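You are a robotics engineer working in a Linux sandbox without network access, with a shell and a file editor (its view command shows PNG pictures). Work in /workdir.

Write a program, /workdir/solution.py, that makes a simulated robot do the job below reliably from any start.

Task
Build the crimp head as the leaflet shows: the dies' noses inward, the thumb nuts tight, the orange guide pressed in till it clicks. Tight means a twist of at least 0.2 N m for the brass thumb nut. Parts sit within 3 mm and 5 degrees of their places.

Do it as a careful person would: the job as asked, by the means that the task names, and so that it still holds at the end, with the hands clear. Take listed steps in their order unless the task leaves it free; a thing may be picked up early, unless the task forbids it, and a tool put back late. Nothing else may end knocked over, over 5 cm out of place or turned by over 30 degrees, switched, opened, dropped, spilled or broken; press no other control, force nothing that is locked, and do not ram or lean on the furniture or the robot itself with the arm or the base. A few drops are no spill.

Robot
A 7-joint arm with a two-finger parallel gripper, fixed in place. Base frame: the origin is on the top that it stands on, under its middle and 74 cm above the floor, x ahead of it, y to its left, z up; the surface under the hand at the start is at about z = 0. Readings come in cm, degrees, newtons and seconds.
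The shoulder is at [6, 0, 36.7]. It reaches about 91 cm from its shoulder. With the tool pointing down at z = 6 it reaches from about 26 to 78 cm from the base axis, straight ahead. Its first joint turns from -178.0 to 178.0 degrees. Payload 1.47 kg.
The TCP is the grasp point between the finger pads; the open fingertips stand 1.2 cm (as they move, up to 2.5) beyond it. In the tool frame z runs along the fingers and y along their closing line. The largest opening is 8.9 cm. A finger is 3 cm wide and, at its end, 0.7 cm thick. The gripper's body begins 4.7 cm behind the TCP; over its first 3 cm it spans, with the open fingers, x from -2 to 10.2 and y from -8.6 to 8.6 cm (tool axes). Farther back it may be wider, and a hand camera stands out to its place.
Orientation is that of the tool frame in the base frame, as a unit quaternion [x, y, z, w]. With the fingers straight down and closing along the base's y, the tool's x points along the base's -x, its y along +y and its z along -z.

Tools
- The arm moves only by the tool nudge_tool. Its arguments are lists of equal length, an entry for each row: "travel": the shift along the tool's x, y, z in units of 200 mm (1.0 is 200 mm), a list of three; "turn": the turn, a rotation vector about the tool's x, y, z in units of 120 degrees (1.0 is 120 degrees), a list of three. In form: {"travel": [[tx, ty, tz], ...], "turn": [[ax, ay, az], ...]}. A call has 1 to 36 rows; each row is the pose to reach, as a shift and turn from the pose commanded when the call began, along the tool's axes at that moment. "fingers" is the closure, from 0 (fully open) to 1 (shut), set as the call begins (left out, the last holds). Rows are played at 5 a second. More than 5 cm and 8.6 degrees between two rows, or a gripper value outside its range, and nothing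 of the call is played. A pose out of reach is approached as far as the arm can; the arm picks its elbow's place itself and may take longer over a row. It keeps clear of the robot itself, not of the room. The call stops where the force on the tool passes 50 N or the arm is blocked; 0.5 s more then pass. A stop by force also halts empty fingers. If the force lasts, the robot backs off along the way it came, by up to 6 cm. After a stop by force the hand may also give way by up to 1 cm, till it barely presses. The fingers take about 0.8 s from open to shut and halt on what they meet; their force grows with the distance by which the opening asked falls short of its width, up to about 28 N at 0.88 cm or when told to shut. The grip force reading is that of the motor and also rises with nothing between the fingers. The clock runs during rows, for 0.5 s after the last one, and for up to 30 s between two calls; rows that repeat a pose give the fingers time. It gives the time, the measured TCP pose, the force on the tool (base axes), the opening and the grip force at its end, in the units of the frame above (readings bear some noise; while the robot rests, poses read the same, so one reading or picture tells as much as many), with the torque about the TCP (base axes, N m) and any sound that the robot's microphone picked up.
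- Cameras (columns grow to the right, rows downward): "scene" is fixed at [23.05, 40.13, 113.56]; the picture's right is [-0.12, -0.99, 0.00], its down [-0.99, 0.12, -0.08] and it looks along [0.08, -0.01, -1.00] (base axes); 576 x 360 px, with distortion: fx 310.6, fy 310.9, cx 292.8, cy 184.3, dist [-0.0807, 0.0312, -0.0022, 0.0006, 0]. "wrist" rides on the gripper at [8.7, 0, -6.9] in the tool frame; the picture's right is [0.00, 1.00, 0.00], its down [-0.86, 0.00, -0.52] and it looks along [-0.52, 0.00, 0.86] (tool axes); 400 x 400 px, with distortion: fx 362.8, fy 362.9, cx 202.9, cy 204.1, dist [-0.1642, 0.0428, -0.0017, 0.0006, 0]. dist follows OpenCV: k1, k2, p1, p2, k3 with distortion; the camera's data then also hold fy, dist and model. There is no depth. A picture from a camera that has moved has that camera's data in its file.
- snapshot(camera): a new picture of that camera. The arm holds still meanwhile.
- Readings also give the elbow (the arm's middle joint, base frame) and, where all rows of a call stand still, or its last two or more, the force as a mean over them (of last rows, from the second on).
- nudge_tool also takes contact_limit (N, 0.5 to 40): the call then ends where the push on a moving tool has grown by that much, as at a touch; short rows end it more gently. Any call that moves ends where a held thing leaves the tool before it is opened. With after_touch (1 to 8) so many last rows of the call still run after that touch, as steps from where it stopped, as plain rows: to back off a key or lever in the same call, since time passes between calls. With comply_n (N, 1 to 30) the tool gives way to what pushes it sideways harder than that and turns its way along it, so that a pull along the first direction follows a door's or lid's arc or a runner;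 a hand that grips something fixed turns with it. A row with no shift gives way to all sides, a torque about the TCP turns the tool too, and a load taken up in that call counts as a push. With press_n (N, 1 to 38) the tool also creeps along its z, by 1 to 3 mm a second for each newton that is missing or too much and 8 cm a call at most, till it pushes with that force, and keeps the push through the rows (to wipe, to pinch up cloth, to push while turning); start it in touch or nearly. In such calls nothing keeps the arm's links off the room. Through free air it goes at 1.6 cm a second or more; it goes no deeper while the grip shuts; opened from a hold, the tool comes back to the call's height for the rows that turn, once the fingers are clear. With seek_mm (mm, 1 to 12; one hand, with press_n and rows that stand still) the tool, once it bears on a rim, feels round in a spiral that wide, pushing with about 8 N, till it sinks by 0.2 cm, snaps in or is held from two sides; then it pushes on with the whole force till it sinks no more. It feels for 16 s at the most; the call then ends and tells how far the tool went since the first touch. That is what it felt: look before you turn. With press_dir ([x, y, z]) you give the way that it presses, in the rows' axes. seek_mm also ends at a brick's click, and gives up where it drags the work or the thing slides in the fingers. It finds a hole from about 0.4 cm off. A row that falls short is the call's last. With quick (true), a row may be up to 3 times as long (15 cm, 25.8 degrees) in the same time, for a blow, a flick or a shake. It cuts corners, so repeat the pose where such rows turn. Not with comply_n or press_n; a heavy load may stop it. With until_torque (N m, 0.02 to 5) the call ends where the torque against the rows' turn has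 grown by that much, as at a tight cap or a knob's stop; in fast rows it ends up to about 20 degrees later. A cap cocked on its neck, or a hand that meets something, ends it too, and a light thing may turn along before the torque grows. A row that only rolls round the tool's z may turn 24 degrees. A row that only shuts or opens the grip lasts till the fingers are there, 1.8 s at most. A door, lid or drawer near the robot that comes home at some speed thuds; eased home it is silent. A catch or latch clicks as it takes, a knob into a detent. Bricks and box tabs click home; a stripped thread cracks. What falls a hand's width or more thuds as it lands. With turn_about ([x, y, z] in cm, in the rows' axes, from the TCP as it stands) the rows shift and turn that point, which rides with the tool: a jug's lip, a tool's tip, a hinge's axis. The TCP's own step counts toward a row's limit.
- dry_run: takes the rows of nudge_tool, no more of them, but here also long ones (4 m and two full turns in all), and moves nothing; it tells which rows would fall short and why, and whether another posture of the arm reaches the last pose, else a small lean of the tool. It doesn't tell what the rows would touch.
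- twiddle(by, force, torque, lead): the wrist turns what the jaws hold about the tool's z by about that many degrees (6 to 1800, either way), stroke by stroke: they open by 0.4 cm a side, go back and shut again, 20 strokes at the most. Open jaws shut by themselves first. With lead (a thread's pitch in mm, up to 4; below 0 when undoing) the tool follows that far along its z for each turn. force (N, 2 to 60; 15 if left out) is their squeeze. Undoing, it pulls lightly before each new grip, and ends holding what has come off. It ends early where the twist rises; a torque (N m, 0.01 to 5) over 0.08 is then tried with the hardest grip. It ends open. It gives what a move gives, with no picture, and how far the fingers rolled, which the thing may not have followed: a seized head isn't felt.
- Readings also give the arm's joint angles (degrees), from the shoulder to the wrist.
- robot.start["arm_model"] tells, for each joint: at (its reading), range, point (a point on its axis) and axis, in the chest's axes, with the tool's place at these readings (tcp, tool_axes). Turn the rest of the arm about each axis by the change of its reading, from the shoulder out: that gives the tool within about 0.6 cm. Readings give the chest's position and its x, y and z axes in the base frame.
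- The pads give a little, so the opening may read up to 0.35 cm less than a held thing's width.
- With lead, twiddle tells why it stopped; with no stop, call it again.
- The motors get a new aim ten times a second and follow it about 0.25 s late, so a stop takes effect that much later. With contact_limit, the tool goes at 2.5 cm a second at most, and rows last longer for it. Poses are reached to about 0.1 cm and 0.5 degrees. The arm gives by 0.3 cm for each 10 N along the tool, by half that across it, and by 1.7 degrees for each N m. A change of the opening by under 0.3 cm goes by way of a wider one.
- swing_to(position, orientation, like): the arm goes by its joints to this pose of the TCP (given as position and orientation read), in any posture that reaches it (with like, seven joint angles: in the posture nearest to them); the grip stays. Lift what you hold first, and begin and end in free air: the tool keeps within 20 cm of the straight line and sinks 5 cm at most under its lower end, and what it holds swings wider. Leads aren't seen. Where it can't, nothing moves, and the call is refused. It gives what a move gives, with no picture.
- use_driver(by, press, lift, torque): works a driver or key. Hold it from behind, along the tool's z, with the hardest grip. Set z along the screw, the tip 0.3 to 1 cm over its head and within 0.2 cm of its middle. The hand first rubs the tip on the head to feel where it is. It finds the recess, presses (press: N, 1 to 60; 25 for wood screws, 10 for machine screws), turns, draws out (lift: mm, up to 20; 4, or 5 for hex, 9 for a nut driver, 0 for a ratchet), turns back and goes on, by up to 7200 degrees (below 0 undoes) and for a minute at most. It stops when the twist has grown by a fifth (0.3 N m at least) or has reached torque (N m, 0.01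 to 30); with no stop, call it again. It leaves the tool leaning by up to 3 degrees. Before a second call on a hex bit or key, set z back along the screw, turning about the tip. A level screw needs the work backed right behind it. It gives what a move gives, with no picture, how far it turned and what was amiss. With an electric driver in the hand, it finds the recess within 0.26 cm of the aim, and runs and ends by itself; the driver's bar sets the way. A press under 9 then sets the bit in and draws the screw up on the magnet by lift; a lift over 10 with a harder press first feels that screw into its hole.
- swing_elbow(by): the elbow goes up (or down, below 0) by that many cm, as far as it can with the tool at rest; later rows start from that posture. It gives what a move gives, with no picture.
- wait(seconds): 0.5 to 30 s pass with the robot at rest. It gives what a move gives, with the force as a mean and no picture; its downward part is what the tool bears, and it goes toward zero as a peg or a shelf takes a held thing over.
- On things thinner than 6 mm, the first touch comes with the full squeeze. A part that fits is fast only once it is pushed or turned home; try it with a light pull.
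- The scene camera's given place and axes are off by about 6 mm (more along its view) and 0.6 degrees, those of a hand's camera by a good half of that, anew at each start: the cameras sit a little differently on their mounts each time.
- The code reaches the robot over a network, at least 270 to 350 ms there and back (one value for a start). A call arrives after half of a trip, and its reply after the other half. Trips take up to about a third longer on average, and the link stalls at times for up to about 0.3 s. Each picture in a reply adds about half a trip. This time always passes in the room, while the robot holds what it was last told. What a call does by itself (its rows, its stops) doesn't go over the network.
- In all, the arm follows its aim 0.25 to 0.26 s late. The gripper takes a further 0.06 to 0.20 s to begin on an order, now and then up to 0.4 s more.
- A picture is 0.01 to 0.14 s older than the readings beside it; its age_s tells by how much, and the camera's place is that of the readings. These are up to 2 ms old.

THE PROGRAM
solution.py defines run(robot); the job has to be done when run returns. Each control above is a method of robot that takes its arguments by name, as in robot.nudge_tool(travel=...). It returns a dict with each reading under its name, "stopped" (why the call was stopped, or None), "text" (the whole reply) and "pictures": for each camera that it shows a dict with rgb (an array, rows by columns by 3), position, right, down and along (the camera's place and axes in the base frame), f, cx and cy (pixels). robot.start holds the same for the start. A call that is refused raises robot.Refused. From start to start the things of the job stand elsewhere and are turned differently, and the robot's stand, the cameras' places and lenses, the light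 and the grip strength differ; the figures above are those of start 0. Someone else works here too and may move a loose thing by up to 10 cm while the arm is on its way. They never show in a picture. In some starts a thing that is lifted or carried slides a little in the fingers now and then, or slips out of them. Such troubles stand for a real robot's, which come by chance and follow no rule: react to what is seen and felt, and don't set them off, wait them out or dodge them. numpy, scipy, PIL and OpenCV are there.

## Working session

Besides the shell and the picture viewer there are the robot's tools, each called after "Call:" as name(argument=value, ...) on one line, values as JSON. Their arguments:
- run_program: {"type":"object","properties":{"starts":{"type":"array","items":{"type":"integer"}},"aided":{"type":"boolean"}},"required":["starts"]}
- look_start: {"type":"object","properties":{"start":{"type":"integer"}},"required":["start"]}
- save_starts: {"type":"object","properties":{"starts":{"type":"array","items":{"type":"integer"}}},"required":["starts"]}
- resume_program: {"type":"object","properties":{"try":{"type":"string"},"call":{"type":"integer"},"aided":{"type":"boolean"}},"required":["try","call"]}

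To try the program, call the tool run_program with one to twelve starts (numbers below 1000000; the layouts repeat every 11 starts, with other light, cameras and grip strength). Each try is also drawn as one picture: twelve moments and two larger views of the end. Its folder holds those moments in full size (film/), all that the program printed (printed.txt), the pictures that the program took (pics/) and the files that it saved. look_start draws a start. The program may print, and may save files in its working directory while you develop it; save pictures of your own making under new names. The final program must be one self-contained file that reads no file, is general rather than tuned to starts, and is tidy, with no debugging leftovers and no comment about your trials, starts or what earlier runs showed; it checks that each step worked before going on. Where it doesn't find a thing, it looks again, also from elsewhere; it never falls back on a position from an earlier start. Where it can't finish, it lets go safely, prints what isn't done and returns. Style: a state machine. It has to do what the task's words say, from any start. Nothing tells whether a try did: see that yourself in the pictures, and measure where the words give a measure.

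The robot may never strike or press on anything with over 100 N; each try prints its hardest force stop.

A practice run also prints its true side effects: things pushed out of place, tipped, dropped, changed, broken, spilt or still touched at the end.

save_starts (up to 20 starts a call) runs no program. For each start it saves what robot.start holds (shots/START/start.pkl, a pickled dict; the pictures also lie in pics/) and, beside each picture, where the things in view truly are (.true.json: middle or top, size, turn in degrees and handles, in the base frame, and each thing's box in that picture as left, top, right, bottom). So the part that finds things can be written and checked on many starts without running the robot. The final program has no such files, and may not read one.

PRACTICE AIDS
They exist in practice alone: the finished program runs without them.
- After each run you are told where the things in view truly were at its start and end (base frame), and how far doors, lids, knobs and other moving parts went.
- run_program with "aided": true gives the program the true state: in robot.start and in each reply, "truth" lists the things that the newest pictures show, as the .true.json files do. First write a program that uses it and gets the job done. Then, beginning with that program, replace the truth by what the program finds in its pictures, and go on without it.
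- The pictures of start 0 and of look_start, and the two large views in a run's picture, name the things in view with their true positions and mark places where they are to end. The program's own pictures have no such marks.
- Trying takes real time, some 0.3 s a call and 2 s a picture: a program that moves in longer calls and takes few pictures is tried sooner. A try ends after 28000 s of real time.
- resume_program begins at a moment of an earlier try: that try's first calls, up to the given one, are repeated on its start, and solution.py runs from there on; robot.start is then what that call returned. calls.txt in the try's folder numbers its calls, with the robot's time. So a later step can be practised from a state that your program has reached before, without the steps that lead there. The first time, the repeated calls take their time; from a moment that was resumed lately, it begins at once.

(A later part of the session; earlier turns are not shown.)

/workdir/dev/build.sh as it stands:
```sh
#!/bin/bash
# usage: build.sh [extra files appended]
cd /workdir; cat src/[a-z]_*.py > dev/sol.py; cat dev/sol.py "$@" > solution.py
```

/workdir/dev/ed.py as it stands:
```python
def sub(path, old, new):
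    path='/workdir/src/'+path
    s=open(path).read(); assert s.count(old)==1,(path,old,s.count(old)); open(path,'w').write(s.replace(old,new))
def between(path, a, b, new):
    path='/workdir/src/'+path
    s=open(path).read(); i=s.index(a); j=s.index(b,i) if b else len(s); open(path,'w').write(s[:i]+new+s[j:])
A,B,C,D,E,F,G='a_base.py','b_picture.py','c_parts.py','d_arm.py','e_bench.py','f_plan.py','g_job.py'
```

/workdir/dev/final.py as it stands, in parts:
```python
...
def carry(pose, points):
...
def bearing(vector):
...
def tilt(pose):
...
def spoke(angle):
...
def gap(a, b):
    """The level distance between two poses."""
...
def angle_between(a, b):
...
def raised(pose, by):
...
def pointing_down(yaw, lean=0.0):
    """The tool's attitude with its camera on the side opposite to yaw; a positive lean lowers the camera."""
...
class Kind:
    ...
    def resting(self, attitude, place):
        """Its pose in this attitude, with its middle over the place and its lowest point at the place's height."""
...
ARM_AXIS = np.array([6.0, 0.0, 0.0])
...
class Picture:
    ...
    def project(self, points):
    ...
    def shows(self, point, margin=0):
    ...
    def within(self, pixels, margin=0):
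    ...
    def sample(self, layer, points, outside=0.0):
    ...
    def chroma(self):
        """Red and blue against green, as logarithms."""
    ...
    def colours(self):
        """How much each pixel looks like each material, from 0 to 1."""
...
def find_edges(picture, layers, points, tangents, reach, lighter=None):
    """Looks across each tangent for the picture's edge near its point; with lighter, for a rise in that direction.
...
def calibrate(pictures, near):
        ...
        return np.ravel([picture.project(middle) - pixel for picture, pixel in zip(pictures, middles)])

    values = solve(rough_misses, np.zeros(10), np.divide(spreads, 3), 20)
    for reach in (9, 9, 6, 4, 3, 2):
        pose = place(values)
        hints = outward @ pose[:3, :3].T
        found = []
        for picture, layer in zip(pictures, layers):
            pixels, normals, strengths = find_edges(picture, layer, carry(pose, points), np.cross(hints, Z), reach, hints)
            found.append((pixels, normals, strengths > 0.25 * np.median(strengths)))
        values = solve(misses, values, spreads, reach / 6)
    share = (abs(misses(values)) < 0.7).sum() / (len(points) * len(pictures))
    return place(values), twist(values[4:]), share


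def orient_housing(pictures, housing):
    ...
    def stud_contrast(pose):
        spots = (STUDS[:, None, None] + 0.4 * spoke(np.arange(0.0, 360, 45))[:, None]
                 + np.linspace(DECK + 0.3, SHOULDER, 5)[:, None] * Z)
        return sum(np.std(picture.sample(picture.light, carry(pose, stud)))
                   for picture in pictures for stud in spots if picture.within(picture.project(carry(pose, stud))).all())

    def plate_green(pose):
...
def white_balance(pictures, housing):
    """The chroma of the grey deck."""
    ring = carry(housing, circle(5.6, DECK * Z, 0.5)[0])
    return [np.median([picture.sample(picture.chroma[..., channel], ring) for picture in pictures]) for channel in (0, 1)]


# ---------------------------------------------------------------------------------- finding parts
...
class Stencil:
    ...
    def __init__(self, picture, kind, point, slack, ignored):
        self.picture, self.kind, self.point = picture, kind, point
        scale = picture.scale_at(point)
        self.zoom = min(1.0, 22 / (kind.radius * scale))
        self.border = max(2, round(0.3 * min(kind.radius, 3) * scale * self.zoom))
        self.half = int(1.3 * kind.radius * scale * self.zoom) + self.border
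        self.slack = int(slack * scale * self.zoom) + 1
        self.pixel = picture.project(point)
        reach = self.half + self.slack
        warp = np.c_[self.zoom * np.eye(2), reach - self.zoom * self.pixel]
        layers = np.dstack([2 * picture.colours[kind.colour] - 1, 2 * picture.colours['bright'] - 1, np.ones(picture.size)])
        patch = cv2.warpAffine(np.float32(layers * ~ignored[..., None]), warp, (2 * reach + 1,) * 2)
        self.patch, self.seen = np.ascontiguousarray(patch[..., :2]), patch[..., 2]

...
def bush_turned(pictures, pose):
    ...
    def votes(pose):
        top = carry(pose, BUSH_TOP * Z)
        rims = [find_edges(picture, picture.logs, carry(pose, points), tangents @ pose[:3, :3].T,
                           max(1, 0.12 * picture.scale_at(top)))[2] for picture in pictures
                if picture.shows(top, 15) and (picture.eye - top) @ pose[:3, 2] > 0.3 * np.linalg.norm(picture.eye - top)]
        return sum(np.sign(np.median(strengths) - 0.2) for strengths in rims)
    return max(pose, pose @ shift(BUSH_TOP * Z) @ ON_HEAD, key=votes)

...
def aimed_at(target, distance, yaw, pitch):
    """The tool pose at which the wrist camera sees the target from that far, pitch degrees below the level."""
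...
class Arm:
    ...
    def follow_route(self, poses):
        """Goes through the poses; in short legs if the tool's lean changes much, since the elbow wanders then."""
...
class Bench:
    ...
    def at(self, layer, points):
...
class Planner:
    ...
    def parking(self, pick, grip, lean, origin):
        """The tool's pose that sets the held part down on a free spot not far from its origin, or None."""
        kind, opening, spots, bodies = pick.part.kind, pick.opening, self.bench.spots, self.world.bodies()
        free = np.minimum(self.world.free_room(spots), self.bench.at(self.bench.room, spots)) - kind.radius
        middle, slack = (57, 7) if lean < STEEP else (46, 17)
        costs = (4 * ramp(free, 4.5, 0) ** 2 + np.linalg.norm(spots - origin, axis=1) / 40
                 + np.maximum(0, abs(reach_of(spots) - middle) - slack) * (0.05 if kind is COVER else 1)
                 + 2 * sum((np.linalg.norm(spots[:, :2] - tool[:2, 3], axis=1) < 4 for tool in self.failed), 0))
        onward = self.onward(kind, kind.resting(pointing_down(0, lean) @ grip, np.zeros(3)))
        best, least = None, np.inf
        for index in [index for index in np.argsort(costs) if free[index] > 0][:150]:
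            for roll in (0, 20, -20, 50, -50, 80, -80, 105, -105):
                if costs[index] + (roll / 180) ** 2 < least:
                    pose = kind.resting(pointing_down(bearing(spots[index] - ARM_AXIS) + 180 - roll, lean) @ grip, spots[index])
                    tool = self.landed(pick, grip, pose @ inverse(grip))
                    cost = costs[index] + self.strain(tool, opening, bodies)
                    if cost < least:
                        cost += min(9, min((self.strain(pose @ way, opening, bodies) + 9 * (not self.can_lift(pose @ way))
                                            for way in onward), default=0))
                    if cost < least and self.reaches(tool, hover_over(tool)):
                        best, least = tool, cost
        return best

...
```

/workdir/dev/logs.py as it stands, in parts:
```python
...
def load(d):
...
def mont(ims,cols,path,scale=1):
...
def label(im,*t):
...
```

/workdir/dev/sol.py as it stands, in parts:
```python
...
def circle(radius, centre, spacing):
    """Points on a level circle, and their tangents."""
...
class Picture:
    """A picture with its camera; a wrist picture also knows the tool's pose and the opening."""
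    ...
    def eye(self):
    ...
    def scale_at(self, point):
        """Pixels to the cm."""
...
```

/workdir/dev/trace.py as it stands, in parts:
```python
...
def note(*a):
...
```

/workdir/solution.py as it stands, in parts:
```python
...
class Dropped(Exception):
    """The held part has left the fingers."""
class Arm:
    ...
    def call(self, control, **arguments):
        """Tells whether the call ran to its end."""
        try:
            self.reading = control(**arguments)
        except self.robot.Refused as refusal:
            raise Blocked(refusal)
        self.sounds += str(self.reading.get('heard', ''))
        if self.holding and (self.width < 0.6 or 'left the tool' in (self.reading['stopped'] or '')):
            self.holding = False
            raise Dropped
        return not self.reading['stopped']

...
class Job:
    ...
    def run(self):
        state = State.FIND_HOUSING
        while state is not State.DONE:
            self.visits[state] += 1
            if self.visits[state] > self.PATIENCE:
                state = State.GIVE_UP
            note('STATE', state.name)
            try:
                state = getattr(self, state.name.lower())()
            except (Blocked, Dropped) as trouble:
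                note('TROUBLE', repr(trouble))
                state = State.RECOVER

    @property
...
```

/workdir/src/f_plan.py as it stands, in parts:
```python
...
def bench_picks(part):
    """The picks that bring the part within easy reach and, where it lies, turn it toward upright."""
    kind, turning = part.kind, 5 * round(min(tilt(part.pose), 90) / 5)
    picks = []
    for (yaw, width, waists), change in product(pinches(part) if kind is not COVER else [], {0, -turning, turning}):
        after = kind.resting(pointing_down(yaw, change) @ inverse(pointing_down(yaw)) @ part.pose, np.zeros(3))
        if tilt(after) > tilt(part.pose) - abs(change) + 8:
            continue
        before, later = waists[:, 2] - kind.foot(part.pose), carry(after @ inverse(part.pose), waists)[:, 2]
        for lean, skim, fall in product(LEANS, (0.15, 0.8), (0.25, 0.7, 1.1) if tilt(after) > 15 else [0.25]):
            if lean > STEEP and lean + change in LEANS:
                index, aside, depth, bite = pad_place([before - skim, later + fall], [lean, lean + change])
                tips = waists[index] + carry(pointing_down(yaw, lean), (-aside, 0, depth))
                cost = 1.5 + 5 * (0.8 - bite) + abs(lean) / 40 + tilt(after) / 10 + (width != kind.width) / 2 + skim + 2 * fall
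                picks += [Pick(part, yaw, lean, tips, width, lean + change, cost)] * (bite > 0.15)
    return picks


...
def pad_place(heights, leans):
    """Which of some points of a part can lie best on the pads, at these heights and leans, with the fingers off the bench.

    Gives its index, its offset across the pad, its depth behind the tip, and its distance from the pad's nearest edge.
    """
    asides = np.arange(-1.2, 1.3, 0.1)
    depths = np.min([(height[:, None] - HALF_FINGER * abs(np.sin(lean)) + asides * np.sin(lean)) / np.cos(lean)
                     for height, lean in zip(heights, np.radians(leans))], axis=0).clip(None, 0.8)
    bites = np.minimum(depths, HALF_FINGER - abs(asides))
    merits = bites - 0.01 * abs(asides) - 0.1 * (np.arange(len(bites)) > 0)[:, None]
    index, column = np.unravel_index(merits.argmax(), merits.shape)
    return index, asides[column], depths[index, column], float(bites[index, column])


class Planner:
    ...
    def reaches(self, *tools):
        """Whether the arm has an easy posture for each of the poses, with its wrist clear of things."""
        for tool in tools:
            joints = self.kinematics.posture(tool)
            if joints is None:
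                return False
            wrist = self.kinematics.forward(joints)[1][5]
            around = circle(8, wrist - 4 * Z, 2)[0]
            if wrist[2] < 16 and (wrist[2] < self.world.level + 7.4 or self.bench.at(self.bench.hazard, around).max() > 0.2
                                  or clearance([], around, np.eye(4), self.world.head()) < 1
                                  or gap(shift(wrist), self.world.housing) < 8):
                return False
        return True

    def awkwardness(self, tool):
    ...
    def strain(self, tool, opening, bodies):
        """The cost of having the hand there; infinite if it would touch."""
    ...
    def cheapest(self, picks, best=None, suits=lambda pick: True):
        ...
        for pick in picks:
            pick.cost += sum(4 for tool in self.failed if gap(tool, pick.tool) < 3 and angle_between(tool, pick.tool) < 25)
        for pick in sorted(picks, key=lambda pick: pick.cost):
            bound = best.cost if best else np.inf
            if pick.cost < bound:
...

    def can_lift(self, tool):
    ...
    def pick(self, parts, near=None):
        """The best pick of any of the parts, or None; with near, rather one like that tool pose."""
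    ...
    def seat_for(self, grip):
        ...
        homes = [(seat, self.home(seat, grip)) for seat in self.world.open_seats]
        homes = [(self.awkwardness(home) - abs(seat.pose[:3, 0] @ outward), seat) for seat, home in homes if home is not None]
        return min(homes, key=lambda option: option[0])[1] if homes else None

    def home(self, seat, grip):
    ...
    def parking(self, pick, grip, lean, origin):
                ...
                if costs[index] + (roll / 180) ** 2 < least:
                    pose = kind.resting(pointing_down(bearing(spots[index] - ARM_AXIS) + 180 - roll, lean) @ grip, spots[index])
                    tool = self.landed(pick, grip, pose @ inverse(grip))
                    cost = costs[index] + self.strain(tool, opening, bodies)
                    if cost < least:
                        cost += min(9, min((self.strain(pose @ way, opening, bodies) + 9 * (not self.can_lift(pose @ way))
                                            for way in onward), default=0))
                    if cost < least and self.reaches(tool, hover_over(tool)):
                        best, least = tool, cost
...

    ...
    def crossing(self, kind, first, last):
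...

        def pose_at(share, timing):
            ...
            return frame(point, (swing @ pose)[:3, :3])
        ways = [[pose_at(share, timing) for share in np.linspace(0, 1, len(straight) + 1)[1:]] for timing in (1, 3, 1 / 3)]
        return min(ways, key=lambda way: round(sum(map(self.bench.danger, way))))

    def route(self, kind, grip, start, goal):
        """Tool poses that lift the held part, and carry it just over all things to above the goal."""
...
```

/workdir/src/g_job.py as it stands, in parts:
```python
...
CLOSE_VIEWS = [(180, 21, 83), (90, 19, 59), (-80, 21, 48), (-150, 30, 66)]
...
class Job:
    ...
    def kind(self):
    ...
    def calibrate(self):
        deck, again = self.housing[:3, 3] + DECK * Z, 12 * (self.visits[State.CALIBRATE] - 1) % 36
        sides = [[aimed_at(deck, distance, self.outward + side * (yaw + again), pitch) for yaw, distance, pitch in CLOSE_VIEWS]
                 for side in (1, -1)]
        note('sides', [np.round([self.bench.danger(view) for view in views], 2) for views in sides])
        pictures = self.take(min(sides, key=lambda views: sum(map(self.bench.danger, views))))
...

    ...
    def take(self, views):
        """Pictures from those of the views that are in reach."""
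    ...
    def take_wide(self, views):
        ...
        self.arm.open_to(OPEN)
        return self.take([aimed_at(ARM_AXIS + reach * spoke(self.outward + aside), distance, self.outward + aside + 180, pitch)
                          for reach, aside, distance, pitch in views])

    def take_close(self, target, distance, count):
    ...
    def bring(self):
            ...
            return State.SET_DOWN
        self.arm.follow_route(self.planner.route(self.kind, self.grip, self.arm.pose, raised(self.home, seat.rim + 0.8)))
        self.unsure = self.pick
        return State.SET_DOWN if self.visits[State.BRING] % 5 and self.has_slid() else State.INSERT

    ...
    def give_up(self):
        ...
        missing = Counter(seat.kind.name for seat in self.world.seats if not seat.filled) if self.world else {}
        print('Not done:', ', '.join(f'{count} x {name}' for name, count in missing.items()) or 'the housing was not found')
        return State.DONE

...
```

```bash
cd /workdir/dev && python - <<'E'
from ed import *
sub(B,'''            pixels, normals, strengths = find_edges(picture, layer, carry(pose, points), np.cross(hints, Z), reach, hints)
''','''            pixels, normals, strengths = find_edges(picture, layer, carry(pose, points), np.cross(hints, Z),
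                                                    reach, hints)
''')
sub(B,'''        return sum(np.std(picture.sample(picture.light, carry(pose, stud)))
                   for picture in pictures for stud in spots if picture.within(picture.project(carry(pose, stud))).all())
''','''        return sum(np.std(picture.sample(picture.light, stud)) for picture in pictures
                   for stud in carry(pose, spots) if picture.within(picture.project(stud)).all())
''')
sub(B,'''    return [np.median([picture.sample(picture.chroma[..., channel], ring) for picture in pictures]) for channel in (0, 1)]
''','''    return [np.median([picture.sample(picture.chroma[..., channel], ring) for picture in pictures])
            for channel in (0, 1)]
''')
sub(C,'''        layers = np.dstack([2 * picture.colours[kind.colour] - 1, 2 * picture.colours['bright'] - 1, np.ones(picture.size)])
''','''        colours = picture.colours
        layers = np.dstack([2 * colours[kind.colour] - 1, 2 * colours['bright'] - 1, np.ones(picture.size)])
''')
sub(C,'''                if picture.shows(top, 15) and (picture.eye - top) @ pose[:3, 2] > 0.3 * np.linalg.norm(picture.eye - top)]
''','''                if picture.shows(top, 15)
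                and (picture.eye - top) @ pose[:3, 2] > 0.3 * np.linalg.norm(picture.eye - top)]
''')
sub(F,'''                cost = 1.5 + 5 * (0.8 - bite) + abs(lean) / 40 + tilt(after) / 10 + (width != kind.width) / 2 + skim + 2 * fall
''','''                cost = (1.5 + 5 * (0.8 - bite) + abs(lean) / 40 + tilt(after) / 10 + (width != kind.width) / 2
                        + skim + 2 * fall)
''')
sub(F,'''    """Which of some points of a part can lie best on the pads, at these heights and leans, with the fingers off the bench.
''','''    """Which of a part's points can lie best on the pads, at these heights and leans, with the fingers off the bench.
''')
sub(F,'''            if wrist[2] < 16 and (wrist[2] < self.world.level + 7.4 or self.bench.at(self.bench.hazard, around).max() > 0.2
''','''            if wrist[2] < 16 and (wrist[2] < self.world.level + 7.4
                                  or self.bench.at(self.bench.hazard, around).max() > 0.2
''')
sub(F,'''            pick.cost += sum(4 for tool in self.failed if gap(tool, pick.tool) < 3 and angle_between(tool, pick.tool) < 25)
''','''            pick.cost += 4 * sum(gap(tool, pick.tool) < 3 and angle_between(tool, pick.tool) < 25
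                                 for tool in self.failed)
''')
sub(F,'''        homes = [(self.awkwardness(home) - abs(seat.pose[:3, 0] @ outward), seat) for seat, home in homes if home is not None]
''','''        homes = [(self.awkwardness(home) - abs(seat.pose[:3, 0] @ outward), seat)
                 for seat, home in homes if home is not None]
''')
sub(F,'''                    pose = kind.resting(pointing_down(bearing(spots[index] - ARM_AXIS) + 180 - roll, lean) @ grip, spots[index])
''','''                    yaw = bearing(spots[index] - ARM_AXIS) + 180 - roll
                    pose = kind.resting(pointing_down(yaw, lean) @ grip, spots[index])
''')
sub(F,'''                        cost += min(9, min((self.strain(pose @ way, opening, bodies) + 9 * (not self.can_lift(pose @ way))
                                            for way in onward), default=0))
''','''                        cost += min((min(9, self.strain(pose @ way, opening, bodies)) if self.can_lift(pose @ way) else 9
                                     for way in onward), default=0)
''')
sub(F,'''        ways = [[pose_at(share, timing) for share in np.linspace(0, 1, len(straight) + 1)[1:]] for timing in (1, 3, 1 / 3)]
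''','''        shares = np.linspace(0, 1, len(straight) + 1)[1:]
        ways = [[pose_at(share, timing) for share in shares] for timing in (1, 3, 1 / 3)]
''')
sub(G,'''        sides = [[aimed_at(deck, distance, self.outward + side * (yaw + again), pitch) for yaw, distance, pitch in CLOSE_VIEWS]
                 for side in (1, -1)]
''','''        sides = [[aimed_at(deck, distance, self.outward + side * (yaw + again), pitch)
                  for yaw, distance, pitch in CLOSE_VIEWS] for side in (1, -1)]
''')
sub(G,'''        return self.take([aimed_at(ARM_AXIS + reach * spoke(self.outward + aside), distance, self.outward + aside + 180, pitch)
                          for reach, aside, distance, pitch in views])
''','''        return self.take([aimed_at(ARM_AXIS + reach * spoke(self.outward + aside), distance,
                                   self.outward + aside + 180, pitch) for reach, aside, distance, pitch in views])
''')
sub(G,'''        self.arm.follow_route(self.planner.route(self.kind, self.grip, self.arm.pose, raised(self.home, seat.rim + 0.8)))
''','''        over = raised(self.home, seat.rim + 0.8)
        self.arm.follow_route(self.planner.route(self.kind, self.grip, self.arm.pose, over))
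''')
sub(G,'''        print('Not done:', ', '.join(f'{count} x {name}' for name, count in missing.items()) or 'the housing was not found')
''','''        listed = ', '.join(f'{count} x {name}' for name, count in missing.items())
        print(f'Not fitted: {listed}' if self.world else 'Nothing is fitted: the housing was not found.')
''')
E
./final.sh; awk 'length>120{print FILENAME": "FNR": "$0}' ../src/*.py
```

```text
lines 1975 longest 121 over120 1 False
../src/f_plan.py: 301:                         cost += min((min(9, self.strain(pose @ way, opening, bodies)) if self.can_lift(pose @ way) else 9
../src/g_job.py: 226:         note('slid', stay, share, (inverse(picture.tool) @ pose)[:3, 3] - self.grip[:3, 3], angle_between(pose, expected))
```

```bash
cd /workdir/dev && python - <<'E'
from ed import *
sub(F,'''                        cost += min((min(9, self.strain(pose @ way, opening, bodies)) if self.can_lift(pose @ way) else 9
                                     for way in onward), default=0)
''','''                        cost += min((next_strain(pose @ way) for way in onward), default=0)
''')
sub(F,'''        best, least = None, np.inf
        for index in''','''
        def next_strain(tool):
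            return min(9, self.strain(tool, opening, bodies)) if self.can_lift(tool) else 9

        best, least = None, np.inf
        for index in''')
E
./final.sh; cd ..; dev/build.sh; cp dev/final.py solution.py; python -c "import solution"
```

```text
lines 1978 longest 120 over120 0 False
```

Call:
run_program(starts=[153,154,155,156,157,158,159,160,161,162,163])

```text
start 153: the program ran to its end; ended at 1107 s after 381 calls; force stops 0; side effects: none; picture: runs/022_start153/film.png
truly, at the start (base frame, cm): brass nest bush middle [52.5, 9.6, 1.2], turned -99.0 degrees; crimp die middle [37.7, 37.2, 1.7], turned 106.0 degrees; crimp die middle [72.5, 7.4, 1.7], turned 28.0 degrees; crimp die middle [24.2, 23.6, 1.7], turned -139.0 degrees; crimp die middle [46.2, 39.6, 1.7], turned 1.0 degrees; crimp die middle [39.9, 4.9, 1.7], turned 6.0 degrees; crimp die middle [48.7, 6.2, 1.7], turned 4.0 degrees; blue head cover middle [19.1, 12.2, 1.1], turned -165.0 degrees; brass thumb nut middle [47.2, 33.6, 0.8], turned -39.0 degrees; brass thumb nut middle [32.5, 11.0, 0.8], turned 75.0 degrees; brass thumb nut middle [28.4, 36.1, 0.8], turned -59.0 degrees; orange sleeve guide middle [38.8, 29.3, 1.2], turned 73.0 degrees
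truly, at the end (base frame, cm): blue head cover middle [40.0, 20.0, 6.8], turned 180.0 degrees; brass thumb nut middle [44.5, 22.6, 7.1], turned 23.0 degrees; brass thumb nut middle [35.5, 22.6, 7.1], turned 107.0 degrees; brass thumb nut middle [40.0, 14.8, 7.1], turned 28.0 degrees; orange sleeve guide middle [40.0, 20.0, 8.1], turned 13.0 degrees; leaflet middle [46.1, -10.7, 13.3], turned -179.0 degrees
truly, parts that move: top tool cabinet drawer slides from 0 (shut) to 375 (open) mm: 0 at the start, 0 to 0 on the way, 0 at the end; second tool cabinet drawer slides from 0 (shut) to 375 (open) mm: 0 at the start, 0 to 0 on the way, 0 at the end
The crimp head is built.

start 154: the program ran to its end; ended at 1257 s after 429 calls; force stops 0; side effects: none; picture: runs/022_start154/film.png
truly, at the start (base frame, cm): brass nest bush middle [9.3, 46.9, 1.2], turned -53.0 degrees; crimp die middle [59.1, 43.0, 1.7], turned -167.0 degrees; crimp die middle [31.7, 42.3, 1.7], turned 179.0 degrees; crimp die middle [66.9, 39.5, 1.7], turned -27.0 degrees; crimp die middle [44.0, 41.6, 1.7], turned 104.0 degrees; crimp die middle [37.4, 39.6, 1.7], turned -161.0 degrees; crimp die middle [23.4, 16.9, 1.7], turned 21.0 degrees; blue head cover middle [10.1, 30.3, 1.1], turned 174.0 degrees; brass thumb nut middle [63.6, 19.7, 0.8], turned -109.0 degrees; brass thumb nut middle [22.1, 22.6, 0.8], turned -112.0 degrees; brass thumb nut middle [19.5, 42.7, 0.8], turned 85.0 degrees; orange sleeve guide middle [20.7, 34.2, 1.2], turned -44.0 degrees; leaflet middle [53.1, -9.7, 13.3], turned -163.0 degrees
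truly, at the end (base frame, cm): blue head cover middle [35.0, 25.0, 6.8], turned 180.0 degrees; brass thumb nut middle [35.0, 19.8, 7.1], turned -13.0 degrees; brass thumb nut middle [39.5, 27.6, 7.1], turned -66.0 degrees; brass thumb nut middle [30.5, 27.6, 7.1], turned 134.0 degrees; orange sleeve guide middle [35.0, 25.0, 8.1], turned -60.0 degrees; leaflet middle [53.1, -9.7, 13.3], turned -163.0 degrees
The crimp head is built.

start 155: the program ran to its end; ended at 1297 s after 366 calls; force stops 0; side effects: none; picture: runs/022_start155/film.png
truly, at the start (base frame, cm): brass nest bush middle [24.3, 14.9, 1.2], turned 161.0 degrees; crimp die middle [54.4, 19.6, 1.7], turned 115.0 degrees; crimp die middle [54.4, 11.1, 1.7], turned -175.0 degrees; crimp die middle [73.6, -14.5, 1.7], turned -143.0 degrees; crimp die middle [61.8, -14.8, 1.7], turned 60.0 degrees; crimp die middle [73.7, 10.3, 1.7], turned -63.0 degrees; crimp die middle [48.9, 18.4, 1.7], turned -11.0 degrees; blue head cover middle [24.3, -0.4, 1.1], turned 166.0 degrees; brass thumb nut middle [55.2, -6.6, 0.8], turned 125.0 degrees; brass thumb nut middle [51.7, -1.4, 0.8], turned -38.0 degrees; brass thumb nut middle [41.7, 15.1, 0.8], turned 97.0 degrees; orange sleeve guide middle [46.7, 10.6, 1.2], turned 37.0 degrees; leaflet middle [34.6, -24.6, 13.3], turned -177.0 degrees
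truly, at the end (base frame, cm): blue head cover middle [40.0, 0.0, 6.8], turned 179.0 degrees; brass thumb nut middle [40.0, -5.2, 7.1], turned 103.0 degrees; brass thumb nut middle [35.5, 2.6, 7.1], turned 16.0 degrees; brass thumb nut middle [44.5, 2.6, 7.1], turned 161.0 degrees; orange sleeve guide middle [40.0, 0.0, 8.1], turned 112.0 degrees; leaflet middle [34.6, -24.6, 13.3], turned -177.0 degrees
truly, parts that move: top tool cabinet drawer slides from 0 (shut) to 375 (open) mm: 0 at the start, 0 to 0 on the way, 0 at the end; second tool cabinet drawer slides from 0 (shut) to 375 (open) mm: 0 at the start, 0 to 0 on the way, 0 at the end
The crimp head is built.

start 156: the program ran to its end; ended at 1262 s after 413 calls; force stops 0; side effects: none; picture: runs/022_start156/film.png
truly, at the start (base frame, cm): brass nest bush middle [54.5, -4.4, 1.2], turned 55.0 degrees; crimp die middle [51.1, 17.5, 1.7], turned -94.0 degrees; crimp die middle [78.2, 13.5, 1.7], turned -114.0 degrees; crimp die middle [44.8, 17.0, 1.7], turned 4.0 degrees; crimp die middle [74.1, 19.4, 1.7], turned 57.0 degrees; crimp die middle [36.5, 17.4, 1.7], turned -129.0 degrees; crimp die middle [49.7, -5.7, 1.7], turned 6.0 degrees; blue head cover middle [20.2, 5.3, 1.1], turned -157.0 degrees; brass thumb nut middle [78.7, 24.6, 0.8], turned 89.0 degrees; brass thumb nut middle [43.8, -6.9, 0.8], turned 81.0 degrees; brass thumb nut middle [33.0, 25.0, 0.8], turned -135.0 degrees; orange sleeve guide middle [35.5, 0.7, 1.2], turned 161.0 degrees; leaflet middle [40.2, -26.0, 13.3], turned -164.0 degrees
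truly, at the end (base frame, cm): blue head cover middle [44.8, 5.0, 6.8], turned -180.0 degrees; brass thumb nut middle [40.4, 7.6, 7.1], turned 161.0 degrees; brass thumb nut middle [49.4, 7.6, 7.1], turned 32.0 degrees; brass thumb nut middle [44.9, -0.2, 7.1], turned -151.0 degrees; orange sleeve guide middle [44.8, 5.0, 8.1], turned -64.0 degrees; leaflet middle [40.2, -26.0, 13.3], turned -164.0 degrees
The crimp head is built.

start 157: the program ran to its end; ended at 1861 s after 501 calls; force stops 0; side effects: none; picture: runs/022_start157/film.png
truly, at the start (base frame, cm): brass nest bush middle [32.6, 49.2, 1.2], turned -79.0 degrees; crimp die middle [45.0, 59.1, 1.7], turned -13.0 degrees; crimp die middle [22.9, 41.4, 1.7], turned 2.0 degrees; crimp die middle [52.9, 58.0, 1.7], turned -121.0 degrees; crimp die middle [37.5, 39.3, 1.7], turned 69.0 degrees; crimp die middle [47.0, 64.2, 1.7], turned 65.0 degrees; crimp die middle [59.9, 34.2, 1.7], turned 94.0 degrees; blue head cover middle [23.5, 5.3, 1.1], turned -82.0 degrees; brass thumb nut middle [27.2, 44.4, 0.8], turned -21.0 degrees; brass thumb nut middle [52.3, 35.3, 0.8], turned -61.0 degrees; brass thumb nut middle [37.9, 51.2, 0.8], turned -3.0 degrees; orange sleeve guide middle [21.5, 22.1, 1.2], turned -29.0 degrees; leaflet middle [65.0, 17.1, 13.3], turned -142.0 degrees
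truly, at the end (base frame, cm): blue head cover middle [35.4, 28.3, 6.8], turned -15.0 degrees; brass thumb nut middle [36.7, 33.3, 7.1], turned 133.0 degrees; brass thumb nut middle [39.0, 24.6, 7.1], turned -4.0 degrees; brass thumb nut middle [30.3, 26.9, 7.1], turned 52.0 degrees; orange sleeve guide middle [35.4, 28.3, 8.1], turned -42.0 degrees; leaflet middle [65.0, 17.1, 13.3], turned -142.0 degrees
The crimp head is built.

start 158: the program ran to its end; ended at 2009 s after 669 calls; force stops 0; side effects: none; picture: runs/022_start158/film.png
truly, at the start (base frame, cm): brass nest bush middle [32.2, 3.5, 1.2], turned -92.0 degrees; crimp die middle [59.5, 28.7, 1.7], turned 108.0 degrees; crimp die middle [76.9, 30.3, 1.7], turned 10.0 degrees; crimp die middle [42.4, -3.1, 1.7], turned 134.0 degrees; crimp die middle [77.8, 11.9, 1.7], turned -149.0 degrees; crimp die middle [71.0, 1.1, 1.7], turned -5.0 degrees; crimp die middle [64.5, -4.9, 1.7], turned 108.0 degrees; blue head cover middle [20.8, 12.1, 1.1], turned 175.0 degrees; brass thumb nut middle [60.9, 5.4, 0.8], turned -103.0 degrees; brass thumb nut middle [71.6, 26.5, 0.8], turned 64.0 degrees; brass thumb nut middle [50.4, 25.1, 0.8], turned 122.0 degrees; orange sleeve guide middle [32.0, 18.3, 1.2], turned -175.0 degrees
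truly, at the end (base frame, cm): blue head cover middle [44.8, 10.1, 6.8], turned 180.0 degrees; brass thumb nut middle [44.9, 4.8, 7.1], turned 32.0 degrees; brass thumb nut middle [49.4, 12.6, 7.1], turned 48.0 degrees; brass thumb nut middle [40.4, 12.6, 7.1], turned -171.0 degrees; orange sleeve guide middle [44.8, 10.1, 8.1], turned 170.0 degrees; leaflet middle [32.5, -19.8, 13.3], turned -172.0 degrees
The crimp head is built.

start 159: the program ran to its end; ended at 1612 s after 439 calls; force stops 0; side effects: none; picture: runs/022_start159/film.png
truly, at the start (base frame, cm): brass nest bush middle [48.9, 31.4, 1.2], turned 144.0 degrees; crimp die middle [54.7, 12.0, 1.7], turned 78.0 degrees; crimp die middle [43.8, 33.5, 1.7], turned 15.0 degrees; crimp die middle [26.9, 24.5, 1.7], turned 144.0 degrees; crimp die middle [41.9, 38.5, 1.7], turned -3.0 degrees; crimp die middle [56.8, 35.1, 1.7], turned 64.0 degrees; crimp die middle [30.0, 9.9, 1.7], turned 169.0 degrees; blue head cover middle [19.0, 9.7, 1.1], turned -179.0 degrees; brass thumb nut middle [33.1, 40.0, 0.8], turned 164.0 degrees; brass thumb nut middle [71.1, 39.4, 0.8], turned -61.0 degrees; brass thumb nut middle [73.5, 33.0, 0.8], turned -60.0 degrees; orange sleeve guide middle [30.2, 33.8, 1.2], turned -136.0 degrees
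truly, at the end (base frame, cm): blue head cover middle [40.0, 20.0, 6.8], turned 180.0 degrees; brass thumb nut middle [44.5, 22.6, 7.1], turned -147.0 degrees; brass thumb nut middle [40.0, 14.8, 7.1], turned 32.0 degrees; brass thumb nut middle [35.5, 22.6, 7.1], turned -166.0 degrees; orange sleeve guide middle [40.0, 20.0, 8.1], turned -136.0 degrees; leaflet middle [49.7, -4.5, 13.3], turned -175.0 degrees
The crimp head is built.

start 160: the program ran to its end; ended at 1282 s after 350 calls; force stops 0; side effects: none; picture: runs/022_start160/film.png
truly, at the start (base frame, cm): brass nest bush middle [33.7, 30.8, 1.2], turned -87.0 degrees; crimp die middle [60.3, 27.7, 1.7], turned 61.0 degrees; crimp die middle [65.9, 26.2, 1.7], turned -179.0 degrees; crimp die middle [52.3, 23.7, 1.7], turned 76.0 degrees; crimp die middle [36.3, -6.3, 1.7], turned 65.0 degrees; crimp die middle [39.6, 21.8, 1.7], turned 35.0 degrees; crimp die middle [32.8, 20.1, 1.7], turned 173.0 degrees; blue head cover middle [21.5, 8.4, 1.1], turned -167.0 degrees; brass thumb nut middle [42.7, -7.2, 0.8], turned 102.0 degrees; brass thumb nut middle [21.3, 29.0, 0.8], turned -133.0 degrees; brass thumb nut middle [61.3, -2.3, 0.8], turned 91.0 degrees; orange sleeve guide middle [45.2, 22.7, 1.2], turned -83.0 degrees
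truly, at the end (base frame, cm): blue head cover middle [40.0, 9.9, 6.8], turned 180.0 degrees; brass thumb nut middle [40.0, 4.8, 7.1], turned 68.0 degrees; brass thumb nut middle [35.5, 12.6, 7.1], turned -145.0 degrees; brass thumb nut middle [44.5, 12.6, 7.1], turned 166.0 degrees; orange sleeve guide middle [40.0, 9.9, 8.1], turned -83.0 degrees; leaflet middle [40.8, -22.1, 13.3], turned -175.0 degrees
The crimp head is built.

start 161: the program ran to its end; ended at 1614 s after 515 calls; force stops 0; side effects: none; picture: runs/022_start161/film.png
truly, at the start (base frame, cm): brass nest bush middle [37.0, 31.8, 1.2], turned 148.0 degrees; crimp die middle [45.4, 40.1, 1.7], turned -169.0 degrees; crimp die middle [25.5, 30.6, 1.7], turned -79.0 degrees; crimp die middle [62.3, 33.5, 1.7], turned -107.0 degrees; crimp die middle [44.3, 5.1, 1.7], turned 81.0 degrees; crimp die middle [63.4, 41.6, 1.7], turned 43.0 degrees; crimp die middle [60.5, 6.3, 1.7], turned 140.0 degrees; blue head cover middle [10.3, 28.8, 1.1], turned -144.0 degrees; brass thumb nut middle [56.6, 35.7, 0.8], turned 98.0 degrees; brass thumb nut middle [53.3, 41.7, 0.8], turned -28.0 degrees; brass thumb nut middle [69.2, 37.4, 0.8], turned -100.0 degrees; orange sleeve guide middle [47.3, 17.9, 1.2], turned -131.0 degrees; leaflet middle [40.5, -9.4, 13.3], turned 176.0 degrees
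truly, at the end (base frame, cm): blue head cover middle [35.0, 19.9, 6.8], turned 180.0 degrees; brass thumb nut middle [35.0, 14.8, 7.1], turned 166.0 degrees; brass thumb nut middle [30.5, 22.6, 7.1], turned 20.0 degrees; brass thumb nut middle [39.5, 22.6, 7.1], turned 170.0 degrees; orange sleeve guide middle [35.0, 19.9, 8.1], turned -116.0 degrees; leaflet middle [40.5, -9.4, 13.3], turned 176.0 degrees
The crimp head is built.

start 162: the program ran to its end; ended at 1488 s after 404 calls; force stops 0; side effects: none; picture: runs/022_start162/film.png
truly, at the start (base frame, cm): brass nest bush middle [33.0, 34.5, 1.2], turned 119.0 degrees; crimp die middle [57.2, 42.1, 1.7], turned -9.0 degrees; crimp die middle [32.6, 42.0, 1.7], turned 150.0 degrees; crimp die middle [24.7, 30.9, 1.7], turned 75.0 degrees; crimp die middle [47.3, 22.9, 1.7], turned -8.0 degrees; crimp die middle [54.0, 32.7, 1.7], turned -50.0 degrees; crimp die middle [53.9, 21.4, 1.7], turned 177.0 degrees; blue head cover middle [26.8, 2.6, 1.1], turned 42.0 degrees; brass thumb nut middle [52.9, 52.8, 0.8], turned -44.0 degrees; brass thumb nut middle [27.7, 37.2, 0.8], turned -55.0 degrees; brass thumb nut middle [16.3, 19.6, 0.8], turned -116.0 degrees; orange sleeve guide middle [18.2, 11.7, 1.2], turned -46.0 degrees; leaflet middle [54.8, -3.5, 13.3], turned -142.0 degrees
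truly, at the end (base frame, cm): blue head cover middle [35.4, 21.2, 6.8], turned 104.0 degrees; brass thumb nut middle [36.7, 26.3, 7.1], turned -136.0 degrees; brass thumb nut middle [39.0, 17.6, 7.1], turned -11.0 degrees; brass thumb nut middle [30.3, 19.9, 7.1], turned -70.0 degrees; orange sleeve guide middle [35.4, 21.2, 8.1], turned -17.0 degrees; leaflet middle [54.8, -3.5, 13.3], turned -142.0 degrees
The crimp head is built.

start 163: the program ran to its end; ended at 1634 s after 497 calls; force stops 0; side effects: none; picture: runs/022_start163/film.png
truly, at the start (base frame, cm): brass nest bush middle [47.5, 14.3, 1.2], turned 13.0 degrees; crimp die middle [73.4, 34.7, 1.7], turned -169.0 degrees; crimp die middle [40.4, 14.9, 1.7], turned 118.0 degrees; crimp die middle [46.4, 34.6, 1.7], turned -102.0 degrees; crimp die middle [46.8, 44.5, 1.7], turned 60.0 degrees; crimp die middle [67.9, 39.0, 1.7], turned -123.0 degrees; crimp die middle [28.8, 15.9, 1.7], turned -161.0 degrees; blue head cover middle [15.3, 30.6, 1.1], turned -153.0 degrees; brass thumb nut middle [51.8, 14.5, 0.8], turned 84.0 degrees; brass thumb nut middle [70.1, 44.7, 0.8], turned 48.0 degrees; brass thumb nut middle [38.1, 42.5, 0.8], turned -137.0 degrees; orange sleeve guide middle [2.8, 28.9, 1.2], turned -98.0 degrees; leaflet middle [44.1, -0.6, 13.3], turned 174.0 degrees
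truly, at the end (base frame, cm): blue head cover middle [40.0, 25.0, 6.8], turned 180.0 degrees; brass thumb nut middle [44.5, 27.6, 7.1], turned 85.0 degrees; brass thumb nut middle [40.0, 19.8, 7.1], turned 125.0 degrees; brass thumb nut middle [35.5, 27.6, 7.1], turned -36.0 degrees; orange sleeve guide middle [40.0, 25.0, 8.1], turned -128.0 degrees; leaflet middle [44.1, -0.6, 13.3], turned 174.0 degrees
The crimp head is built.
```

```bash
cd /workdir; ls runs/022_start153/pics | head -8; ls runs/022_start153/pics | wc -l; cat runs/022_start153/pics/$(ls runs/022_start153/pics | grep json | sed -n 5p) | head -c 700; echo; cat runs/022_start153/printed.txt; sed -n 1,400p runs/022_start153/calls.txt | cut -d' ' -f4- | sort | uniq -c | sort -rn | head
```

```text
000_scene.json
000_scene.png
000_wrist.json
000_wrist.png
003_wrist.json
003_wrist.png
006_wrist.json
006_wrist.png
142
{"position": [45.26, 12.22, 19.54], "right": [-0.8543, -0.5198, 0.0017], "down": [-0.4439, 0.7312, 0.518], "along": [-0.2705, 0.4418, -0.8554], "f": 362.8, "cx": 202.9, "cy": 204.1, "fy": 362.9, "dist": [-0.1642, 0.0428, -0.0017, 0.0006, 0], "model": "radial", "age_s": 0.05}
The crimp head is built.
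    271 nudge_tool
     69 snapshot
     31 swing_to
      9 twiddle
      1 swing_elbow
```

View /workdir/runs/022_start158/film.png

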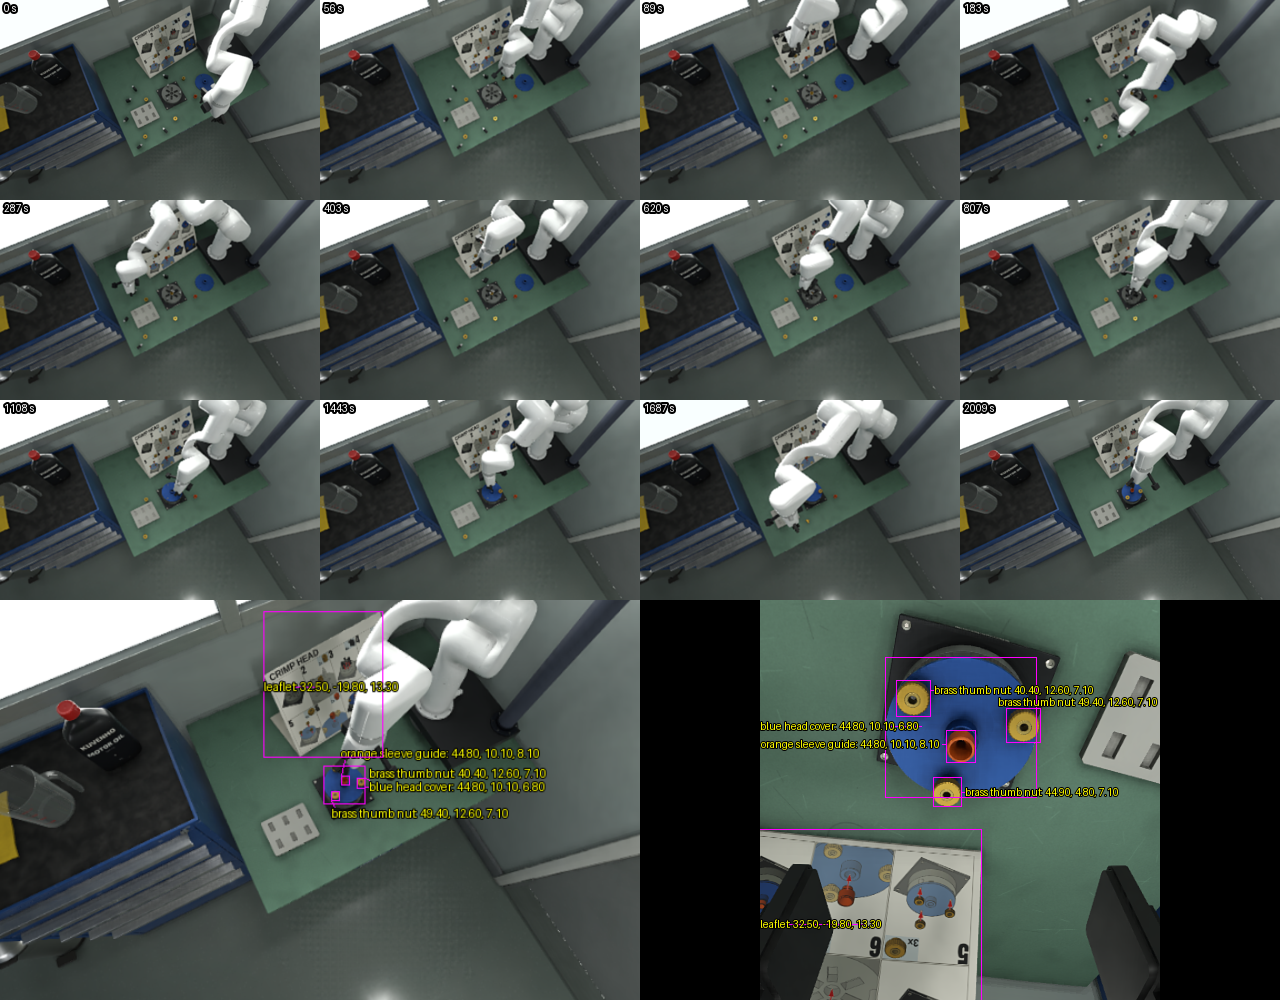

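```bash
cd /workdir/dev && cat > dies.py <<'E'
# montage of the last view of the open head in each try of a run; usage: dies.py RUN
import sys,glob,json
from logs import *
from sol import *
HS={0:(35,25),1:(40,0),2:(44.9,5),3:(35.4,28.3),4:(44.9,10),5:(40,20),6:(40,10),7:(35,20),8:(35.4,21.2),9:(40,25),10:(40,20)}
ims=[]
for d in sorted(glob.glob('/workdir/runs/%s_*'%sys.argv[1])):
    s=int(d.split('start')[1]);c=np.r_[HS[s%11],4.5];best=None
    for f in sorted(glob.glob(d+'/pics/*_wrist.json'),key=lambda f:int(f.split('/')[-1].split('_')[0])):
        j=json.load(open(f));j['rgb']=cv2.imread(f[:-4]+'png')[:,:,::-1];p=Picture(j)
        if not p.within(p.project(c),50) or np.linalg.norm(p.eye-c)>24: continue
        ring=circle(3,c+1.8*Z,.3)[0]
        if (p.sample(p.chroma[...,1],ring)>.3).mean()>.3: break
        best=(p,f)
    p,f=best;half=6*p.scale_at(c);z=300/(2*half);M=np.c_[z*np.eye(2),150-z*p.project(c)]
    ims.append(label(cv2.warpAffine(np.uint8(255*(p.rgb/255)**.7),M,(300,300),flags=cv2.INTER_CUBIC),'%d %s'%(s,f.split('/')[-1][:4])))
mont(ims,4,'/workdir/view/a.png')
E
python dies.py 022
```

```text
(no output)
```

View /workdir/view/a.png

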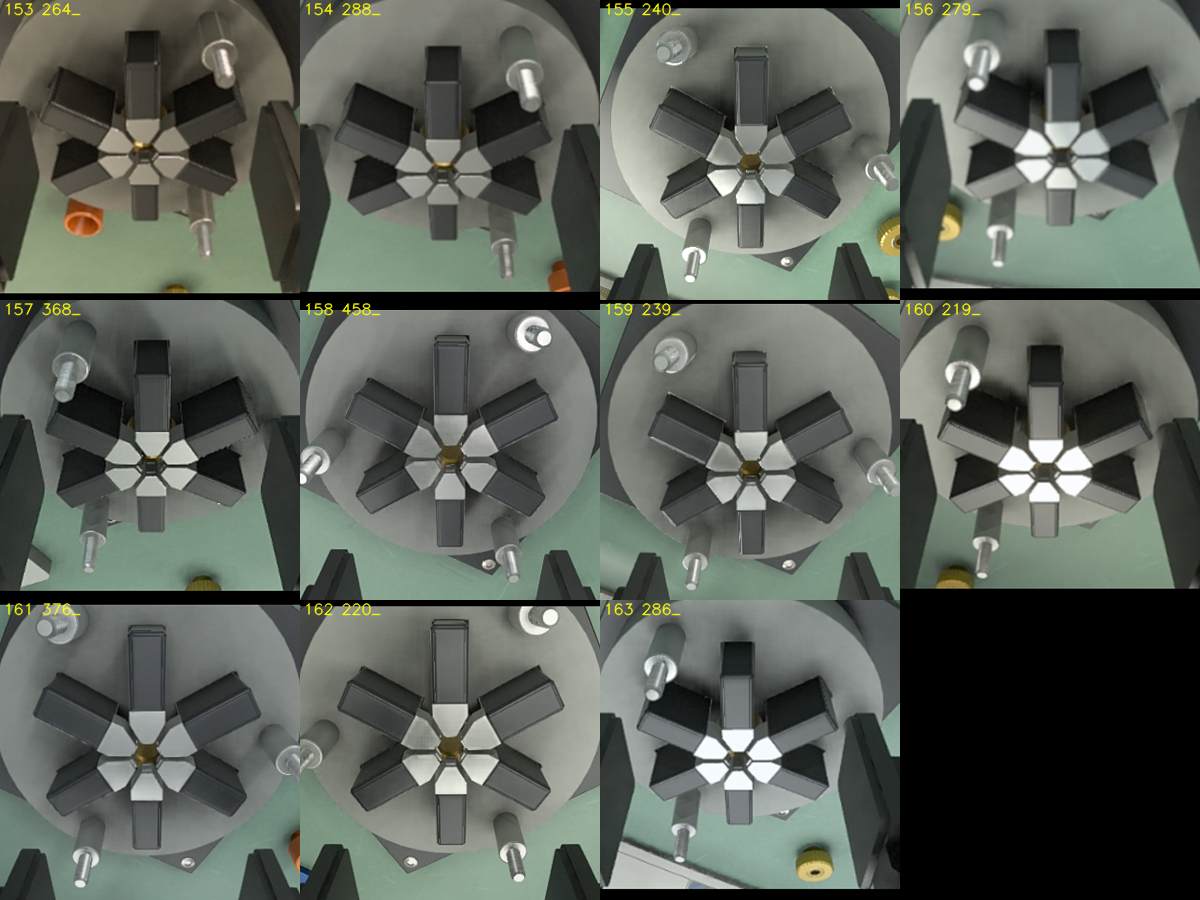

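```bash
cd /workdir && cp solution.py dev/final_022.py && cd dev && python - <<'E'
from ed import *
sub(G,'''                note('TROUBLE', repr(trouble))
''','''                note('TROUBLE', repr(trouble))
                print(f'Recovering: {trouble}')
''')
sub(D,'''            raise Dropped
''','''            raise Dropped('the part has slipped out of the fingers')
''')
E
cd ..; dev/build.sh dev/trace.py; python -c "import solution"
```

```text
(no output)
```

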